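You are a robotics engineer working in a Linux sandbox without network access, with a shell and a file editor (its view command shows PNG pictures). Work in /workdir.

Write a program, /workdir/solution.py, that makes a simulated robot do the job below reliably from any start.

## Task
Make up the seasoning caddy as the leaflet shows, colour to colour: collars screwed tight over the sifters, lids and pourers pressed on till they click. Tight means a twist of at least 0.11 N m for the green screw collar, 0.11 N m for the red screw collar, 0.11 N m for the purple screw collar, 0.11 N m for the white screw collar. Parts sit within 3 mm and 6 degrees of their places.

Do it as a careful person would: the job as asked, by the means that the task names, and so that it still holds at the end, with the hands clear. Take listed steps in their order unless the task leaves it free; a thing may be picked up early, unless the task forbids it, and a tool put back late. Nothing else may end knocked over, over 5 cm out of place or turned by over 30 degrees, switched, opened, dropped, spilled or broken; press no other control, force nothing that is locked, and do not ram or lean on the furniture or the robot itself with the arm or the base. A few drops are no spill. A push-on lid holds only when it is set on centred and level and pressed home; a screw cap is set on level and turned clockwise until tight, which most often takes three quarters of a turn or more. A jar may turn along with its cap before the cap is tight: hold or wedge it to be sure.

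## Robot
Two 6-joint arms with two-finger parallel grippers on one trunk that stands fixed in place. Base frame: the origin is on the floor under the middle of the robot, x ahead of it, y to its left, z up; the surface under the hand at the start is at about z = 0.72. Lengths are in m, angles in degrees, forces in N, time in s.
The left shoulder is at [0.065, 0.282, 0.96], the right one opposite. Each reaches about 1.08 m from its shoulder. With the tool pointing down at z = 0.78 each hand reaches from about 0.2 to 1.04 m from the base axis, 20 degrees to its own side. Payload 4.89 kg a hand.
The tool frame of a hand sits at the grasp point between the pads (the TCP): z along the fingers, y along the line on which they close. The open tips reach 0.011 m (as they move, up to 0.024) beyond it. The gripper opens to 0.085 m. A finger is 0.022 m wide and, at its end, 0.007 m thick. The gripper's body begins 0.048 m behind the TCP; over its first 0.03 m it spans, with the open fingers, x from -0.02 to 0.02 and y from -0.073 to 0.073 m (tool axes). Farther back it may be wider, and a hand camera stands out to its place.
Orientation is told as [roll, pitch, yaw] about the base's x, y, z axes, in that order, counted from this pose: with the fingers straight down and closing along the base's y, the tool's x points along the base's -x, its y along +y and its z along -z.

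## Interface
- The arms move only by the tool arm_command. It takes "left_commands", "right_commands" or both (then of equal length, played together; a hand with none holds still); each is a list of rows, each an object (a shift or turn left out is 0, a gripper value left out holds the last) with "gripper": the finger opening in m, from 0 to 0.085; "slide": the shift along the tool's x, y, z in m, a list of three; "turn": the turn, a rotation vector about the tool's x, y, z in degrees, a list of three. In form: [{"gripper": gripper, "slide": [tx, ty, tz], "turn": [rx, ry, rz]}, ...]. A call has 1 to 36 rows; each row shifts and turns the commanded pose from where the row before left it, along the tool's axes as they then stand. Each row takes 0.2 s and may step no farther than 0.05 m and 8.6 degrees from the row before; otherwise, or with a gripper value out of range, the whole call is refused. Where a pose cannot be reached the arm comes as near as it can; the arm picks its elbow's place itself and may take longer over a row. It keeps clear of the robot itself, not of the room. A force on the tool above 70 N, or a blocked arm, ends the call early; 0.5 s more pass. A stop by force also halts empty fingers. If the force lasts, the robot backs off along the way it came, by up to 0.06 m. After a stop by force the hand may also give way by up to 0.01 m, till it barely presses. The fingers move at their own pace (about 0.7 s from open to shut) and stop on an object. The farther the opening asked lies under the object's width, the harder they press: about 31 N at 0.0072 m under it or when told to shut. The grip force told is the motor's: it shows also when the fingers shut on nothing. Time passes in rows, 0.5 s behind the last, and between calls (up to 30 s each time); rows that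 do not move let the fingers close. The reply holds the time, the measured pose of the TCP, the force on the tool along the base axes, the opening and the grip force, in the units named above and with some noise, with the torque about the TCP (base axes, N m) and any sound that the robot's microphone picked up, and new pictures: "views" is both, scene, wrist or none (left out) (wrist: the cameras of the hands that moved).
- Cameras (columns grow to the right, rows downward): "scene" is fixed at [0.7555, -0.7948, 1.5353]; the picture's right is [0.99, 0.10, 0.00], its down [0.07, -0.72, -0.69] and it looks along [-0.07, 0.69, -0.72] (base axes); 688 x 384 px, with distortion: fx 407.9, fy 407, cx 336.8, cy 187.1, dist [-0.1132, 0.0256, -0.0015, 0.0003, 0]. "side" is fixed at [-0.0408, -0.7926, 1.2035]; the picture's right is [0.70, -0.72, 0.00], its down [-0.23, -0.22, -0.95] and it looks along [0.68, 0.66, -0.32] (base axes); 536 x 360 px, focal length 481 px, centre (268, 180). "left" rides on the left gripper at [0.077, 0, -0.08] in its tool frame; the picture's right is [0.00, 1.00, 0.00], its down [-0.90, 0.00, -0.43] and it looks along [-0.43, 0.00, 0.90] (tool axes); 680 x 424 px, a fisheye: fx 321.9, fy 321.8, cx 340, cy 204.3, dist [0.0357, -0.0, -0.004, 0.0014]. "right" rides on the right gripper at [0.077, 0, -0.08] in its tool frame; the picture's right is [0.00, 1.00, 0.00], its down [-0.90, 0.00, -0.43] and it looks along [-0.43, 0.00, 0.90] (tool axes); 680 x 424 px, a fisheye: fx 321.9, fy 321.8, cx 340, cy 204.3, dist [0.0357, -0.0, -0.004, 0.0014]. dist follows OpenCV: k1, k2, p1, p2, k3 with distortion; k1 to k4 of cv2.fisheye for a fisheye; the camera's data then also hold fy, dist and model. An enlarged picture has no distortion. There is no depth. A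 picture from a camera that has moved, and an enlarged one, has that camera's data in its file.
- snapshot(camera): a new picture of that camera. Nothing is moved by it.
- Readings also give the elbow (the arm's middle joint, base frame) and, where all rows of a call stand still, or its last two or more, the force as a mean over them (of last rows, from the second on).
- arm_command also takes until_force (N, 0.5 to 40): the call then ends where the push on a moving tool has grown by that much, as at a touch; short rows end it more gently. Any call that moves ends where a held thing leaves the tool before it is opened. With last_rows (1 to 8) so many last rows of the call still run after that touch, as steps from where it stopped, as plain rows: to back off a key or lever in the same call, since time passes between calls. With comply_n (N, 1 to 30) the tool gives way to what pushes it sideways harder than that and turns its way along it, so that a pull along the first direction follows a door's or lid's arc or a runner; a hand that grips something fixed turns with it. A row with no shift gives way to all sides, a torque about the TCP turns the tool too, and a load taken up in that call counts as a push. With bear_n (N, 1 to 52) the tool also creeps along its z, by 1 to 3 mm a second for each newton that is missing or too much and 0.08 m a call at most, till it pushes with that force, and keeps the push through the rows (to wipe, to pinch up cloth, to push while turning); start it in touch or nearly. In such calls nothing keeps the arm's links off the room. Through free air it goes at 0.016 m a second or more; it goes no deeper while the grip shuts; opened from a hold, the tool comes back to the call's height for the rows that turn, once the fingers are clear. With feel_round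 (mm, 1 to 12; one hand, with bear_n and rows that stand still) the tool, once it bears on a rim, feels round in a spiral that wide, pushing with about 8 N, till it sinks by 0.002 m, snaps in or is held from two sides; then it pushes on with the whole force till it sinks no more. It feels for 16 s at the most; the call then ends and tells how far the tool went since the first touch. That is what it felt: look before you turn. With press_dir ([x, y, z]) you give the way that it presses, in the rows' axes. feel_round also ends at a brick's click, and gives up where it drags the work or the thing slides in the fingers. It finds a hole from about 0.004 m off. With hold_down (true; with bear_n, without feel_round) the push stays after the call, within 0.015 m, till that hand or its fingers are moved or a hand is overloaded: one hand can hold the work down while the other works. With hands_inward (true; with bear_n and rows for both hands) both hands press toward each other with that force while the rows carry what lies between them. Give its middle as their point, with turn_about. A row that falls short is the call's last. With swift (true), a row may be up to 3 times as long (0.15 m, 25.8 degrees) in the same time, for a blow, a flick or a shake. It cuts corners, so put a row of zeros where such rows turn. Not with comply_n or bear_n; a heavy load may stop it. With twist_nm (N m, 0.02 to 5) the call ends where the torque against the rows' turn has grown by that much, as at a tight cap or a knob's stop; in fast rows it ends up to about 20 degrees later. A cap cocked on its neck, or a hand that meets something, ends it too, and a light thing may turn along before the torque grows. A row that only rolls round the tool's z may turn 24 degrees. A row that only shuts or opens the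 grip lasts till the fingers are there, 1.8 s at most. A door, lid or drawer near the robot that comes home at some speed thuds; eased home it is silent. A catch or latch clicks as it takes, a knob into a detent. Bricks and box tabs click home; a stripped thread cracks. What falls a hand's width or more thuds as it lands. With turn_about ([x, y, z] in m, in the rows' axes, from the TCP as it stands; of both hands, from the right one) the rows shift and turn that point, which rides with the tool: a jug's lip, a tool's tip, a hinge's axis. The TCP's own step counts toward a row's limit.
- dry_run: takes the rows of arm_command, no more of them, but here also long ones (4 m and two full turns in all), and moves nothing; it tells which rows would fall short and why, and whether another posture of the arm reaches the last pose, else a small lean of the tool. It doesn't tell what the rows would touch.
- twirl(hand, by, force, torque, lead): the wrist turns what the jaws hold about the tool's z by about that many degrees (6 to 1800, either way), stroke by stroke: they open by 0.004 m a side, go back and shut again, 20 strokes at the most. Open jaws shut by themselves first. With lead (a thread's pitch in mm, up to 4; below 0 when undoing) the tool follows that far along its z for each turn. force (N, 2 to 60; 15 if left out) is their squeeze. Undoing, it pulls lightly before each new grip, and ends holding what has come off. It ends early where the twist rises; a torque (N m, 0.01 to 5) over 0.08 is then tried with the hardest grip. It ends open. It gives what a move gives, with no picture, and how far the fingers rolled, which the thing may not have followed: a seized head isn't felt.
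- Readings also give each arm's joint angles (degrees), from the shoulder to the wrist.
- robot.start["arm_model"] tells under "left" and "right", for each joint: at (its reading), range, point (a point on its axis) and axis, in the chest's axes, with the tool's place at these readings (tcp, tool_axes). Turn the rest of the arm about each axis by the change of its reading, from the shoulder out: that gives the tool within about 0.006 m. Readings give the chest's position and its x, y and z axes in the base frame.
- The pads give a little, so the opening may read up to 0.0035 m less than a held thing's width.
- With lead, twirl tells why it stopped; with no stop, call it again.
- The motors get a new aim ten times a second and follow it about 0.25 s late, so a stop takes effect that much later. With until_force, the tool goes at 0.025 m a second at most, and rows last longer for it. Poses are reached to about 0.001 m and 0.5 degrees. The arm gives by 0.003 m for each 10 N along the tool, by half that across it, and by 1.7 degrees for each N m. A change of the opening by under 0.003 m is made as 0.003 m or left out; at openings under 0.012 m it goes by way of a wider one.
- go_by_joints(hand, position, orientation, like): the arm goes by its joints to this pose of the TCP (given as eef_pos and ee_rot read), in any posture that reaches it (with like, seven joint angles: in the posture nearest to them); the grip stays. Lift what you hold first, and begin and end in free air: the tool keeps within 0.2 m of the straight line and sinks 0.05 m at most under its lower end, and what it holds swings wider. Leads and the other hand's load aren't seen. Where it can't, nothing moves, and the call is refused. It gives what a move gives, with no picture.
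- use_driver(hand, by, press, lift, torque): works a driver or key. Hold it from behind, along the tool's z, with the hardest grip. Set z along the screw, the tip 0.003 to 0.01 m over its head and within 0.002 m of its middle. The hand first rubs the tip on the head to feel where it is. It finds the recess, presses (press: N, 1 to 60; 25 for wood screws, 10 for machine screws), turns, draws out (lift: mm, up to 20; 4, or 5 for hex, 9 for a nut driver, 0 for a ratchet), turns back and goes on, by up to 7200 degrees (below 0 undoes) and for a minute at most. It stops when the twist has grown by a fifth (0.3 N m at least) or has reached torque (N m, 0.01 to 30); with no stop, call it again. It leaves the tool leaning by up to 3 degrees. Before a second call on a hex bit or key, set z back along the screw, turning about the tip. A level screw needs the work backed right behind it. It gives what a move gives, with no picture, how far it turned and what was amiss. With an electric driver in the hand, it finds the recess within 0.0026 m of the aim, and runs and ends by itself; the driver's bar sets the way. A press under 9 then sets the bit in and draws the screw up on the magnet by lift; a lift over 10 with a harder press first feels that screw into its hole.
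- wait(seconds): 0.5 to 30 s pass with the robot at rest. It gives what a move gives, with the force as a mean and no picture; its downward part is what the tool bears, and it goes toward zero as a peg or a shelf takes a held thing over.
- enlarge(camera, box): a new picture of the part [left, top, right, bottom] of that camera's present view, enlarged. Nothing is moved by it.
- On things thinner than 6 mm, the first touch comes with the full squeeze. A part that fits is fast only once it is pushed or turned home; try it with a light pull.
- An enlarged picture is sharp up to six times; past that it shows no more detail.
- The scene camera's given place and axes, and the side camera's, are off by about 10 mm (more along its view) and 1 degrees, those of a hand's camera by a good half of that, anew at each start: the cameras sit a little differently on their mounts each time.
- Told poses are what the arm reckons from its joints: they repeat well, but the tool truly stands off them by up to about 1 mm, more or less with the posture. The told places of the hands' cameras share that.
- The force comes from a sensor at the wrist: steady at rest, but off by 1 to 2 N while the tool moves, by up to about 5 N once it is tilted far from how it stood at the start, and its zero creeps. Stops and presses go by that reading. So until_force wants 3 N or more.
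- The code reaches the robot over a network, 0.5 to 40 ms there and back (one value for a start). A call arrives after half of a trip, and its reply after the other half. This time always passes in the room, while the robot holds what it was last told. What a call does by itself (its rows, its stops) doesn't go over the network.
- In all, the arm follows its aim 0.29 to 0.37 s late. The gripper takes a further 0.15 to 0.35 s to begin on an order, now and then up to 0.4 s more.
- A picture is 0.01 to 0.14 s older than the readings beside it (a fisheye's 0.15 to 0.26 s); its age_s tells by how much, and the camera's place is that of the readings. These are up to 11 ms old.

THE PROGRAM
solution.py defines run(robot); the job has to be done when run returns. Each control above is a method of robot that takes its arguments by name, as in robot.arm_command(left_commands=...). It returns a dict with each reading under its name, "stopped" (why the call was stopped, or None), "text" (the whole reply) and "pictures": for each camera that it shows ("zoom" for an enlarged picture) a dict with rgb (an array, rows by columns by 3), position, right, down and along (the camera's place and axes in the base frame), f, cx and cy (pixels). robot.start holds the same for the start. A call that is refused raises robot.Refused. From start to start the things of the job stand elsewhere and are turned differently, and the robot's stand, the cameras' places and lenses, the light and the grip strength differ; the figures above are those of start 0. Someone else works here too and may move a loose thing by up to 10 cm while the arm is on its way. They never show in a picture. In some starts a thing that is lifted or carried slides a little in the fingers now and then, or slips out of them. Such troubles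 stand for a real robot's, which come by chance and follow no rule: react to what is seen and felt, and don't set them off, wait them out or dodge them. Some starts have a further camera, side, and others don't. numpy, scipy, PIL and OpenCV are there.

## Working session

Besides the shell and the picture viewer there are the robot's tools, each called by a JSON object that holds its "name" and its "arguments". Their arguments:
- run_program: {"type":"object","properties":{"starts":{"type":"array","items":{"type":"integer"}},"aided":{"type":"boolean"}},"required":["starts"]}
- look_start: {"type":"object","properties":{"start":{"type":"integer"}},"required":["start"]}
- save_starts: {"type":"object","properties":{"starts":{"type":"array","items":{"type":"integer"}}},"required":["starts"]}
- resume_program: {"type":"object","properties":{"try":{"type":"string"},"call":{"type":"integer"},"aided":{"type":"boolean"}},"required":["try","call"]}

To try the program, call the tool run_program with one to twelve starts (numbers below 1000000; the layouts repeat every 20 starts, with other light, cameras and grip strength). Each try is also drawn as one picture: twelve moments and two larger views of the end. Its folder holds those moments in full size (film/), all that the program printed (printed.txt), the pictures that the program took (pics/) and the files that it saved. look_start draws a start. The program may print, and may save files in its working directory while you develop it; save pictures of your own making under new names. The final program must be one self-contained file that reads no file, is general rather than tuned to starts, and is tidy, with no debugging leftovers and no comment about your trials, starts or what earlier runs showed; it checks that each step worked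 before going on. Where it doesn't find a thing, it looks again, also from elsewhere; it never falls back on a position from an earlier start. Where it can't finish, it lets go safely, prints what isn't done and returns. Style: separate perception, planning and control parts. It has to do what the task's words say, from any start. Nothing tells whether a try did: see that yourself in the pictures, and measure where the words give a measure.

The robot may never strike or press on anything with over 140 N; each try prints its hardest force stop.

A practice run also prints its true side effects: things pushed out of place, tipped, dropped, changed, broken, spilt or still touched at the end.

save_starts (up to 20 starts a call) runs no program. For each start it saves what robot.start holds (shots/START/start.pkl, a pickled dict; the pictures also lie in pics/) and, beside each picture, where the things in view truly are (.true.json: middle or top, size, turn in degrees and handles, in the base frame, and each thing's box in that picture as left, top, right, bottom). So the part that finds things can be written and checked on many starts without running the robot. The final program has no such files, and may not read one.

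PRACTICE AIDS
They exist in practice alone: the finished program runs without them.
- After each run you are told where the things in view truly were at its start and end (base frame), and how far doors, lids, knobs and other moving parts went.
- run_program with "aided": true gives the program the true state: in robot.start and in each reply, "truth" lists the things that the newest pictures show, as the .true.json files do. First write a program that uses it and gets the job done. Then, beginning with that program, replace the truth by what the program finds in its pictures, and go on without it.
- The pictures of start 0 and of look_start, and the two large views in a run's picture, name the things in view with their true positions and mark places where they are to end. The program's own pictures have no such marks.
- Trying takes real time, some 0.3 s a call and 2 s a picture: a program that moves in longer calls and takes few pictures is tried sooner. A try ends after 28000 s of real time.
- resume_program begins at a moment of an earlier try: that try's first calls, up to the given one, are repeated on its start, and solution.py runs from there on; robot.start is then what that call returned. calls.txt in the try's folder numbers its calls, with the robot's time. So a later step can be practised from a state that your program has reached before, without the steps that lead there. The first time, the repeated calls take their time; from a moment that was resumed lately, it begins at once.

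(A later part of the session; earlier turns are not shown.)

View /workdir/v/a.png

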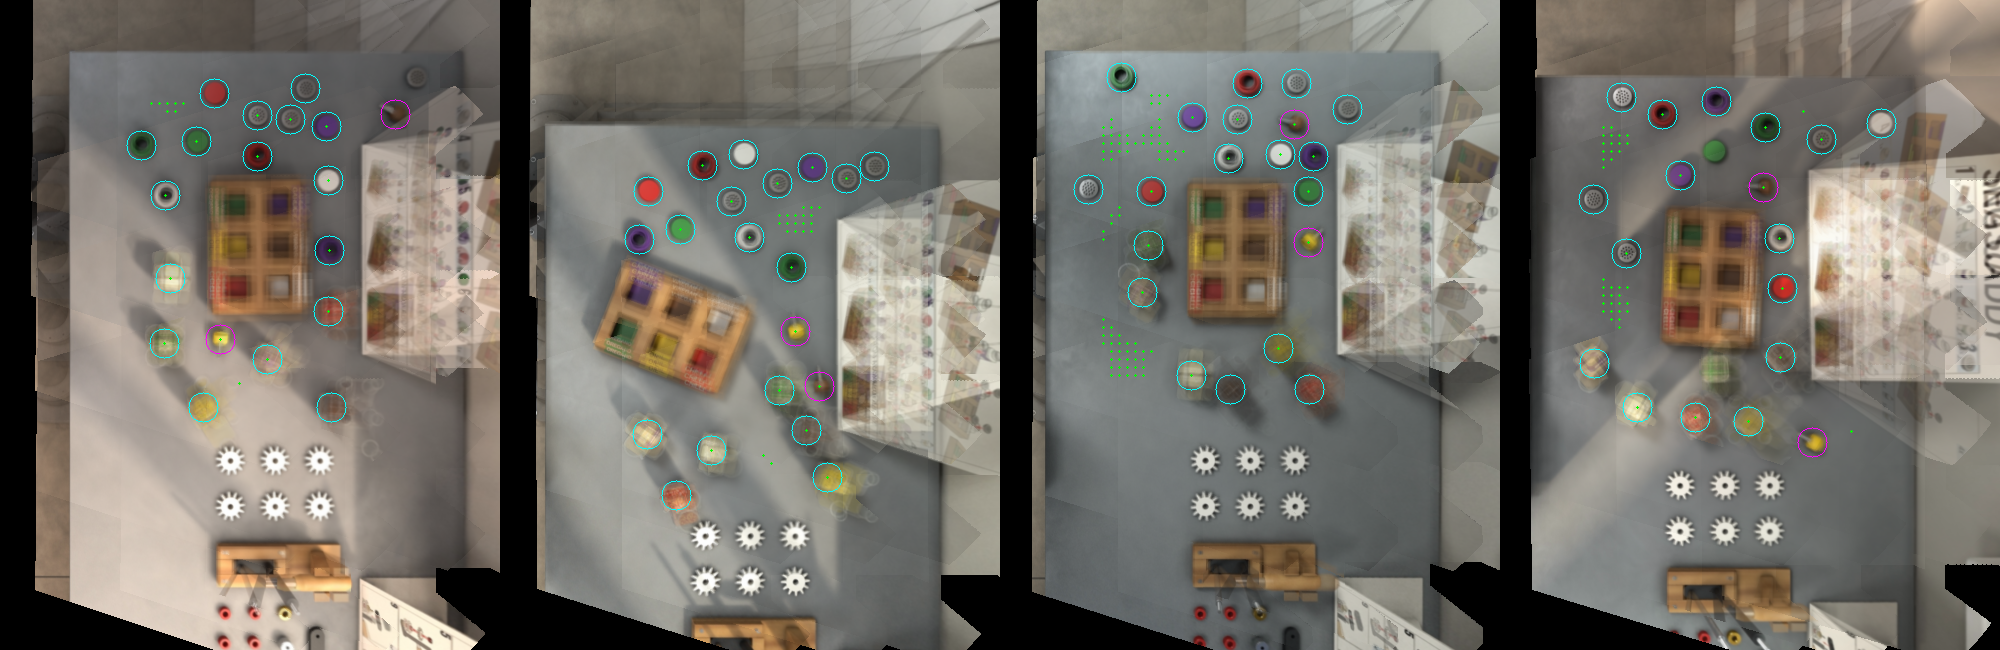

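```bash
cd /workdir; ls; wc -l src/*.py
```

```text
build.sh
dev
old
pics
runs
shots
solution.py
src
start0
v
   16 src/00_head.py
  200 src/10_things.py
  225 src/20_views.py
  148 src/30_caddy.py
  297 src/40_detect.py
  312 src/50_plan.py
  158 src/60_arm.py
   57 src/65_cell.py
  190 src/70_look.py
   87 src/75_handle.py
  201 src/80_seat.py
   81 src/90_job.py
 1972 total
```

```bash
cd /workdir; cat src/00_head.py src/10_things.py src/20_views.py
```

```text
"""Makes up the seasoning caddy in the leaflet's order.

Jars go into their pockets, then come sifters, screw collars and lids, then the cruets and their pourers.
The file has five parts: what the things look like, perception, planning, control, and the job itself.
Lengths are in metres and angles in radians unless a name or a robot call says otherwise.
"""
import copy
import itertools
import re
from dataclasses import dataclass, field

import cv2
import numpy as np
from scipy.optimize import least_squares, linear_sum_assignment
from scipy.spatial.transform import Rotation

# ======================================================================================================================
# The things
# ======================================================================================================================

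TABLE = 0.72
UP = np.array([0.0, 0.0, 1.0])
WORK_AREA = (0.18, -0.70, 1.02, 0.42)  # least x, least y, greatest x, greatest y

CADDY_HALF = (0.131, 0.089)
CADDY_HEIGHT = 0.038
POCKET_PITCH = (0.082, 0.041)
POCKET_HALF = 0.0253
POCKET_FLOOR = 0.010
TAG_ROW = 0.0785
TAG_HALF = (0.028, 0.007)
POCKETS = {"purple": (-1, 1), "brown": (0, 1), "white": (1, 1), "green": (-1, -1), "yellow": (0, -1), "red": (1, -1)}

LEAFLET_HALF_WIDTH = 0.21
LEAFLET_HEIGHT = 0.27
LEAFLET_LEAN = np.radians(30)
LEAFLET_DEPTH = 0.19  # from its lower edge to the wall that it stands against

SHAKER_COLOURS = ("white", "purple", "red", "green")
CRUET_COLOURS = ("brown", "yellow")
PAINT = {"white": (225, 225, 222), "purple": (105, 58, 150), "red": (200, 48, 42), "green": (52, 130, 66),
         "yellow": (226, 192, 45), "brown": (135, 84, 50), "oak": (180, 125, 75), "grey": (130, 130, 130)}

THREAD_PITCH = 0.003
THREAD_TRAVEL = 0.006  # from where a collar first rests on its jar to where it is tight
STEPS = ("jar", "sifter", "collar", "lid", "cruet", "pourer")
BASE_OF = {"sifter": "jar", "collar": "sifter", "lid": "collar", "pourer": "cruet"}
SEAT_HEIGHTS = {"sifter": 0.078, "collar": -0.002, "lid": 0.016, "pourer": 0.112}  # of its foot over its base's foot


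@dataclass(frozen=True)
class Shape:
    """A kind of part as it stands upright, measured from the middle of its foot.

    A contour is (square or not, height, half width, where it shows): all round a top, only on the side toward the
    camera, or only as part of the outline. The hull is made of rings given by the first three of these.
    """
    height: float
    radius: float
    contours: tuple
    hull: tuple
    colours: tuple
    square: bool = False


TOP, NEAR, OUTLINE = range(3)
POURER_CAP = 0.0204
GLASS_CORNER = 0.0075
LABELS = {"jar": (0.035, 0.055), "cruet": (0.038, 0.058)}
SHAPES = {
    "jar": Shape(0.086, 0.024,
                 ((False, 0.086, 0.0159, TOP), (False, 0.086, 0.0189, TOP), (True, 0.0618, 0.0217, TOP),
                  (True, 0.0561, 0.024, NEAR), (True, 0.034, 0.024, NEAR), (True, 0.0015, 0.024, NEAR)),
                 ((True, 0, 0.024), (True, 0.033, 0.024), (True, 0.066, 0.024), (False, 0.086, 0.0195)),
                 SHAKER_COLOURS, True),
    "cruet": Shape(0.126, 0.024,
                   ((False, 0.126, 0.0075, TOP), (False, 0.1254, 0.0102, TOP), (False, 0.1118, 0.0135, TOP),
                    (True, 0.0795, 0.0217, TOP), (True, 0.0596, 0.024, NEAR), (True, 0.0375, 0.024, NEAR),
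                    (True, 0.0012, 0.024, NEAR)),
                   ((True, 0, 0.024), (True, 0.045, 0.024), (True, 0.089, 0.024), (False, 0.126, 0.011)),
                   CRUET_COLOURS, True),
    "sifter": Shape(0.011, 0.019, ((False, 0.0105, 0.01865, TOP),),
                    ((False, 0, 0.0148), (False, 0.008, 0.0194), (False, 0.011, 0.0194)), ("grey",)),
    "collar": Shape(0.022, 0.0235,
                    ((False, 0.022, 0.0145, TOP), (False, 0.022, 0.01735, TOP), (False, 0.0159, 0.02295, TOP),
                     (False, 0.0, 0.0232, NEAR)),
                    ((False, 0, 0.024), (False, 0.016, 0.024), (False, 0.022, 0.0185)), SHAKER_COLOURS),
    "lid": Shape(0.011, 0.0215, ((False, 0.0109, 0.02055, TOP), (False, -0.0004, 0.0214, NEAR)),
                 ((False, 0, 0.022), (False, 0.011, 0.022)), SHAKER_COLOURS),
    "pourer": Shape(0.0485, 0.014,
                    ((False, 0.0485, 0.0015, TOP), (False, 0.0485, 0.0024, OUTLINE), (False, POURER_CAP, 0.006, NEAR),
                     (False, POURER_CAP, 0.012, TOP), (False, 0.0177, 0.0141, OUTLINE), (False, 0.0002, 0.0141, NEAR)),
                    ((False, 0, 0.0145), (False, POURER_CAP, 0.0145), (False, 0.0485, 0.003)), CRUET_COLOURS),
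}


def unit(v):
    return v / np.linalg.norm(v, axis=-1, keepdims=True)


def turn(axis, angle):
    """The rotation matrix about an axis, given by its letter or as a unit vector."""
    axis = np.eye(3)["xyz".index(axis)] if isinstance(axis, str) else axis
    return Rotation.from_rotvec(axis * angle).as_matrix()


def wrap(angle, period=2 * np.pi):
    return (angle + period / 2) % period - period / 2


@dataclass
class Pose:
    p: np.ndarray
    R: np.ndarray = field(default_factory=lambda: np.eye(3))

    @staticmethod
    def flat(x, y, z=TABLE, yaw=0.0):
        return Pose(np.array([x, y, z], float), turn("z", yaw))

    @property
    def yaw(self):
        return np.arctan2(-self.R[0, 1], self.R[1, 1])

    def __matmul__(self, other):
        return Pose(self.p + self.R @ other.p, self.R @ other.R)

    def inverse(self):
        return Pose(-self.R.T @ self.p, self.R.T)

    def to_world(self, points):
        return np.asarray(points) @ self.R.T + self.p

    def to_local(self, points):
        return (np.asarray(points) - self.p) @ self.R

    def shifted(self, shift):
        return Pose(self.p + shift, self.R)

    def nudged(self, step):
        """Shifted by step[:3] and turned by step[3:], both along its own axes."""
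        return self @ Pose(np.asarray(step[:3], float), Rotation.from_rotvec(step[3:6]).as_matrix())


@dataclass(eq=False)
class Thing:
    kind: str
    colour: str
    pose: Pose
    score: float = 0.0

    @property
    def shape(self):
        return SHAPES[self.kind]

    @property
    def lying(self):
        return self.pose.R[2, 2] < 0.5

    @property
    def middle(self):
        return self.pose.to_world(UP * (POURER_CAP if self.kind == "pourer" else self.shape.height) / 2)

    def outline(self):
        """Points all round the part, in rings from its foot to its top."""
        angles = np.radians(np.arange(22.5 / 2, 360, 22.5))
        circle = np.stack([np.cos(angles), np.sin(angles), 0 * angles], 1)
        square = np.array([(x, y, 0) for x in (-1, -0.5, 0, 0.5, 1) for y in (-1, -0.5, 0, 0.5, 1) if 1 in (abs(x), abs(y))])
        return self.pose.to_world(np.concatenate([(square if is_square else circle) * half + UP * height
                                                  for is_square, height, half in self.shape.hull]))

    def at(self, pose):
        return Thing(self.kind, self.colour, pose, self.score)

    def resting(self, spot, R):
        """This part as it would rest on the table with its middle over the spot, turned to R."""
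        turned = self.at(Pose(np.zeros(3), R))
        return self.at(Pose(np.append(spot - turned.middle[:2], TABLE - turned.outline()[:, 2].min()), R))

    def __str__(self):
        return self.kind if self.kind == "sifter" else f"{self.colour} {self.kind}"


def lying_pose(x, y, heading):
    """The pose of a pourer on its side with its cap's middle at x, y and its spout toward the heading."""
    R = turn("z", heading) @ turn("y", np.pi / 2)
    return Pose(np.array([x, y, TABLE + SHAPES["pourer"].radius]) - R[:, 2] * POURER_CAP / 2, R)


def pocket_pose(caddy, colour):
    column, row = POCKETS[colour]
    return caddy @ Pose(np.array([column * POCKET_PITCH[0], row * POCKET_PITCH[1], POCKET_FLOOR]))


CAMERA_IN_TOOL = Pose(np.array([0.077, 0.0, -0.08]), turn("y", np.radians(-25.5)) @ turn("z", np.pi / 2))
PALM = np.array([(-0.02, -0.04, -0.06), (0.02, 0.04, -0.048)])


def hand_boxes(opening):
    """The hand as boxes (low corner, high corner) in the tool frame; the first four are the fingers."""
    half = opening / 2
    tip = fingertip(opening)
    right = [((-0.011, half, tip - 0.032), (0.011, half + 0.009, tip)),
             ((-0.014, half - 0.004, tip - 0.052), (0.014, half + 0.024, tip - 0.032)),
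             ((-0.020, 0.0, -0.095), (0.020, max(half + 0.032, 0.066), tip - 0.048))]
    boxes = []
    for low, high in right:
        boxes += [(low, high), ((low[0], -high[1], low[2]), (high[0], -low[1], high[2]))]
    boxes += [((-0.056, -0.040, -0.21), (0.040, 0.040, -0.075)), ((0.040, -0.016, -0.125), (0.102, 0.016, -0.075))]
    return np.array(boxes)


def fingertip(opening):
    """How far the fingertips reach beyond the TCP: their linkage carries them forward as they close."""
    return np.sqrt(0.0575 ** 2 - (opening / 2 - 0.0057) ** 2) - 0.033


# ======================================================================================================================
# Perception: pictures and edge fitting
# ======================================================================================================================

class View:
    """An enlarged picture of a hand's camera, with the camera's pose and a mask of what the fingers hide."""

    def __init__(self, picture, hand, tool, opening):
        self.hand, self.tool, self.opening = hand, tool, opening
        self.rgb = picture["rgb"]
        self.focus, self.centre = picture["f"], np.array([picture["cx"], picture["cy"]])
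        self.camera = self.told = tool @ CAMERA_IN_TOOL
        self.smooth = cv2.GaussianBlur(self.rgb.astype(np.float32), (0, 0), 1.2)
        self.clear = self.finger_mask(0.010)

    def mounted(self, error):
        """This view with its camera moved on its mount by a shift and a turn along the tool's axes."""
        view = copy.copy(self)
        R = self.tool.R
        view.camera = Pose(self.told.p + R @ error[:3], Rotation.from_rotvec(R @ error[3:]).as_matrix() @ self.told.R)
        return view

    def calibrated(self, error):
        view = self.mounted(error)
        view.clear = view.finger_mask(0.0008)
        return view

    def finger_mask(self, margin):
        mask = np.ones(self.rgb.shape[:2], np.uint8)
        for low, high in [*hand_boxes(self.opening)[:4], PALM]:
            self.blank(mask, self.tool.to_world(list(itertools.product(*zip(low - margin, high + margin)))))
        mask[:3] = mask[-3:] = mask[:, :3] = mask[:, -3:] = 0
        return mask

    def blank(self, mask, points):
        cv2.fillConvexPoly(mask, cv2.convexHull(self.project(points).clip(-2e4, 2e4).astype(np.int32)), 0)

    def without(self, things):
        """This view with whatever these things hide masked out."""
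        view = copy.copy(self)
        view.clear = self.clear.copy()
        for thing in things:
            self.blank(view.clear, thing.outline())
        return view

    def project(self, points):
        local = self.camera.to_local(points)
        return self.focus * local[..., :2] / np.maximum(local[..., 2:], 1e-3) + self.centre

    def rays(self, pixels):
        slope = (np.asarray(pixels) - self.centre) / self.focus
        return unit(np.concatenate([slope, np.ones_like(slope[..., :1])], -1) @ self.camera.R.T)

    def colours(self, pixels):
        return cv2.remap(self.smooth, pixels.astype(np.float32), None, cv2.INTER_LINEAR, None, cv2.BORDER_REPLICATE)

    def sees(self, pixels):
        return cv2.remap(self.clear, pixels.astype(np.float32), None, cv2.INTER_NEAREST) > 0

    def pixels_per_metre(self, point):
        return self.focus / self.camera.to_local(point)[2]


@dataclass
class Edges:
    """Points on the edges of a model, their directions, and how much each one counts."""
    points: np.ndarray
    tangents: np.ndarray
    weights: np.ndarray

    @staticmethod
    def joined(parts):
        return Edges(*(np.concatenate([getattr(part, name) for part in parts])
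                       for name in ("points", "tangents", "weights")))

    def placed(self, pose):
        return Edges(pose.to_world(self.points), self.tangents @ pose.R.T, self.weights)


def line_edges(start, end, count):
    start, end = np.asarray(start, float), np.asarray(end, float)
    return Edges(np.linspace(start, end, count), np.tile(unit(end - start), (count, 1)), np.ones(count))


def rectangle_edges(middle, half_x, half_y, corner, count):
    sides = []
    for sign in (-1, 1):
        sides.append(line_edges((corner - half_x, sign * half_y, 0), (half_x - corner, sign * half_y, 0), count))
        sides.append(line_edges((sign * half_x, corner - half_y, 0), (sign * half_x, half_y - corner, 0), count))
    return Edges.joined(sides).placed(Pose(np.asarray(middle, float)))


def contour_edges(square, height, half):
    if square:
        return rectangle_edges(UP * height, half, half, 0.006, 14)
    angles = np.linspace(0, 2 * np.pi, 56, endpoint=False)
    outward = np.stack([np.cos(angles), np.sin(angles), 0 * angles], 1)
    return Edges(outward * half + UP * height, np.cross(UP, outward), np.ones(len(angles)))


def flank_edges(eye, low, high, low_radius, high_radius):
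    """The two outlines of a cone about the z axis, as seen from the eye."""
    lines = []
    for sign in (-1, 1):
        spread = np.arccos(min(1.0, low_radius / np.hypot(eye[0], eye[1])))
        angle = np.arctan2(eye[1], eye[0]) + sign * spread
        outward = np.array([np.cos(angle), np.sin(angle), 0])
        lines.append(line_edges(outward * low_radius + UP * low, outward * high_radius + UP * high, 14))
    return Edges.joined(lines)


def label_flanks(eye, low, high):
    """The left and right outlines of a label that runs round a square bottle, as seen from the eye."""
    inset = SHAPES["jar"].radius + 0.0002 - GLASS_CORNER
    lines = []
    for corner in itertools.product((-inset, inset), (-inset, inset), (0,)):
        both = flank_edges(eye - corner, low, high, GLASS_CORNER, GLASS_CORNER).placed(Pose(np.array(corner)))
        lines += [(both.points[0], both.points[13]), (both.points[14], both.points[27])]
    bearings = [wrap(np.arctan2(*(foot - eye)[1::-1]) - np.arctan2(-eye[1], -eye[0])) for foot, _ in lines]
    return Edges.joined([line_edges(*lines[pick(bearings)], 14) for pick in (np.argmin, np.argmax)])


def showing(where, facing, from_above):
    """Which points of a contour show, by how squarely the part's side faces the camera there."""
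    if where == OUTLINE:
        return (facing < -0.08) & (facing > -0.7) if from_above else facing > 0.08
    return (facing > 0.08) | (from_above == (where == TOP))


def part_edges(kind, pose, view, above=-1.0):
    """The edges of a part that a view can show; contours lower than `above` are taken as hidden."""
    eye = pose.to_local(view.camera.p)
    parts = []
    for square, height, half, where in SHAPES[kind].contours:
        if height < above:
            continue
        edges = contour_edges(square, height, half)
        outward = np.cross(edges.tangents, UP)
        outward *= np.sign((outward * edges.points).sum(1))[:, None]
        edges.weights = 1.0 * showing(where, (unit(eye - edges.points) * outward).sum(1), eye[2] > height)
        if half < 0.007:
            edges.weights *= np.sqrt(half / 0.014) * (eye[2] > 0.06) * (half * view.pixels_per_metre(pose.p) > 5)
        parts.append(edges)
    if kind in LABELS and above < LABELS[kind][0]:
        parts.append(label_flanks(eye, *LABELS[kind]))
        parts[-1].weights *= np.hypot(*eye[:2]) > 0.05
    if kind == "pourer":
        parts += [flank_edges(eye, 0.002, 0.016, 0.0141, 0.0141), flank_edges(eye, 0.032, 0.047, 0.0038, 0.0025)]
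    return Edges.joined(parts).placed(pose)


def caddy_edges():
    tags = [rectangle_edges((column * POCKET_PITCH[0], row * TAG_ROW, CADDY_HEIGHT + 0.0004), *TAG_HALF, 0.002, 9)
            for column, row in POCKETS.values()]
    return Edges.joined(tags + [rectangle_edges(UP * CADDY_HEIGHT, *CADDY_HALF, 0.004, 24)])


def nearest_edges(view, edges, reach):
    """Searches across each projected model edge. Returns the picture's edge points, their normals and weights."""
    pixels = view.project(edges.points)
    along = unit(view.project(edges.points + 1e-4 * edges.tangents) - pixels + 1e-9)
    across = along[:, ::-1] * (1, -1)
    offsets = np.arange(-round(reach) - 2, round(reach) + 3.0)
    line = pixels[:, None] + offsets[:, None] * across[:, None]
    profile = sum(view.colours(line + step * along[:, None]) for step in (-2.5, 0, 2.5)) / 3
    slope = np.linalg.norm(profile[:, 2:] - profile[:, :-2], axis=2)
    before, here, after, offsets = slope[:, :-2], slope[:, 1:-1], slope[:, 2:], offsets[2:-2]
    peaks = here * (here >= before) * (here >= after)
    best = np.argmax(np.sqrt(peaks) * np.exp(-(offsets / reach) ** 2), axis=1)
    a, b, c, peak = (values[np.arange(len(best)), best] for values in (before, here, after, peaks))
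    shift = offsets[best] + np.clip(0.5 * (a - c) / np.minimum(a - 2 * b + c, -1e-6), -0.5, 0.5)
    found = pixels + shift[:, None] * across
    counts = edges.weights * (view.sees(pixels[None]) & view.sees(found[None]))[0]
    return found, across, counts * peak ** 2 / (peak ** 2 + 16), counts


def align(scene, spreads, reaches):
    """Finds the parameters, near zero by their spreads, at which the model's edges lie on the pictures' edges.

    scene(parameters) gives pairs of a view and the edges in it. The reaches, in metres, narrow the search step by
    step. Also returns the share of the model's visible edges that the pictures bear out.
    """
    spreads = np.asarray(spreads, float)
    free = np.flatnonzero(spreads)
    x = np.zeros(len(spreads))
    for reach in reaches:
        pairs = scene(x)
        scales = [view.pixels_per_metre(edges.points.mean(0)) for view, edges in pairs]
        spans = [float(np.clip(reach * scale, 2, 60)) for scale in scales]
        found, across, weights, counts = map(np.concatenate, zip(*(
            nearest_edges(view, edges, span) for (view, edges), span in zip(pairs, spans))))
        spans = np.repeat(spans, [len(edges.points) for _, edges in pairs])

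        def gaps(parameters):
            pixels = np.concatenate([view.project(edges.points) for view, edges in scene(parameters)])
            return ((pixels - found) * across).sum(1) / (0.3 * spans)

        gap = gaps(x)
        slopes = np.stack([(gaps(x + 0.01 * step) - gap) / 0.01 for step in np.diag(spreads)[free]], 1)
        step = np.zeros(len(free))
        for _ in range(6):
            trust = weights / (1 + (gap + slopes @ step) ** 2)
            step = -np.linalg.solve(slopes.T @ (trust[:, None] * slopes) + np.eye(len(free)),
                                    slopes.T @ (trust * gap) + x[free] / spreads[free])
        x[free] += step * spreads[free]
    borne_out = weights * (abs(gap + slopes @ step) < 1.5)
    return x, borne_out.sum() / max(counts.sum(), 30)


def best_alignment(scene, spreads, reaches, starts):
    """Like align, but where the fit is not good it begins again from these other parameters and keeps the best."""
    best = align(scene, spreads, reaches)
    for start in starts:
        if best[1] > 0.8:
            break
        x, quality = align(lambda x: scene(start + x), spreads, reaches)
        if quality > best[1] + 0.04:
            best = (start + x, quality)
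    return best


def ring_of_starts(distance):
    return [distance * turn("z", angle)[:, 0] for angle in np.radians(np.arange(0, 360, 45))]
```

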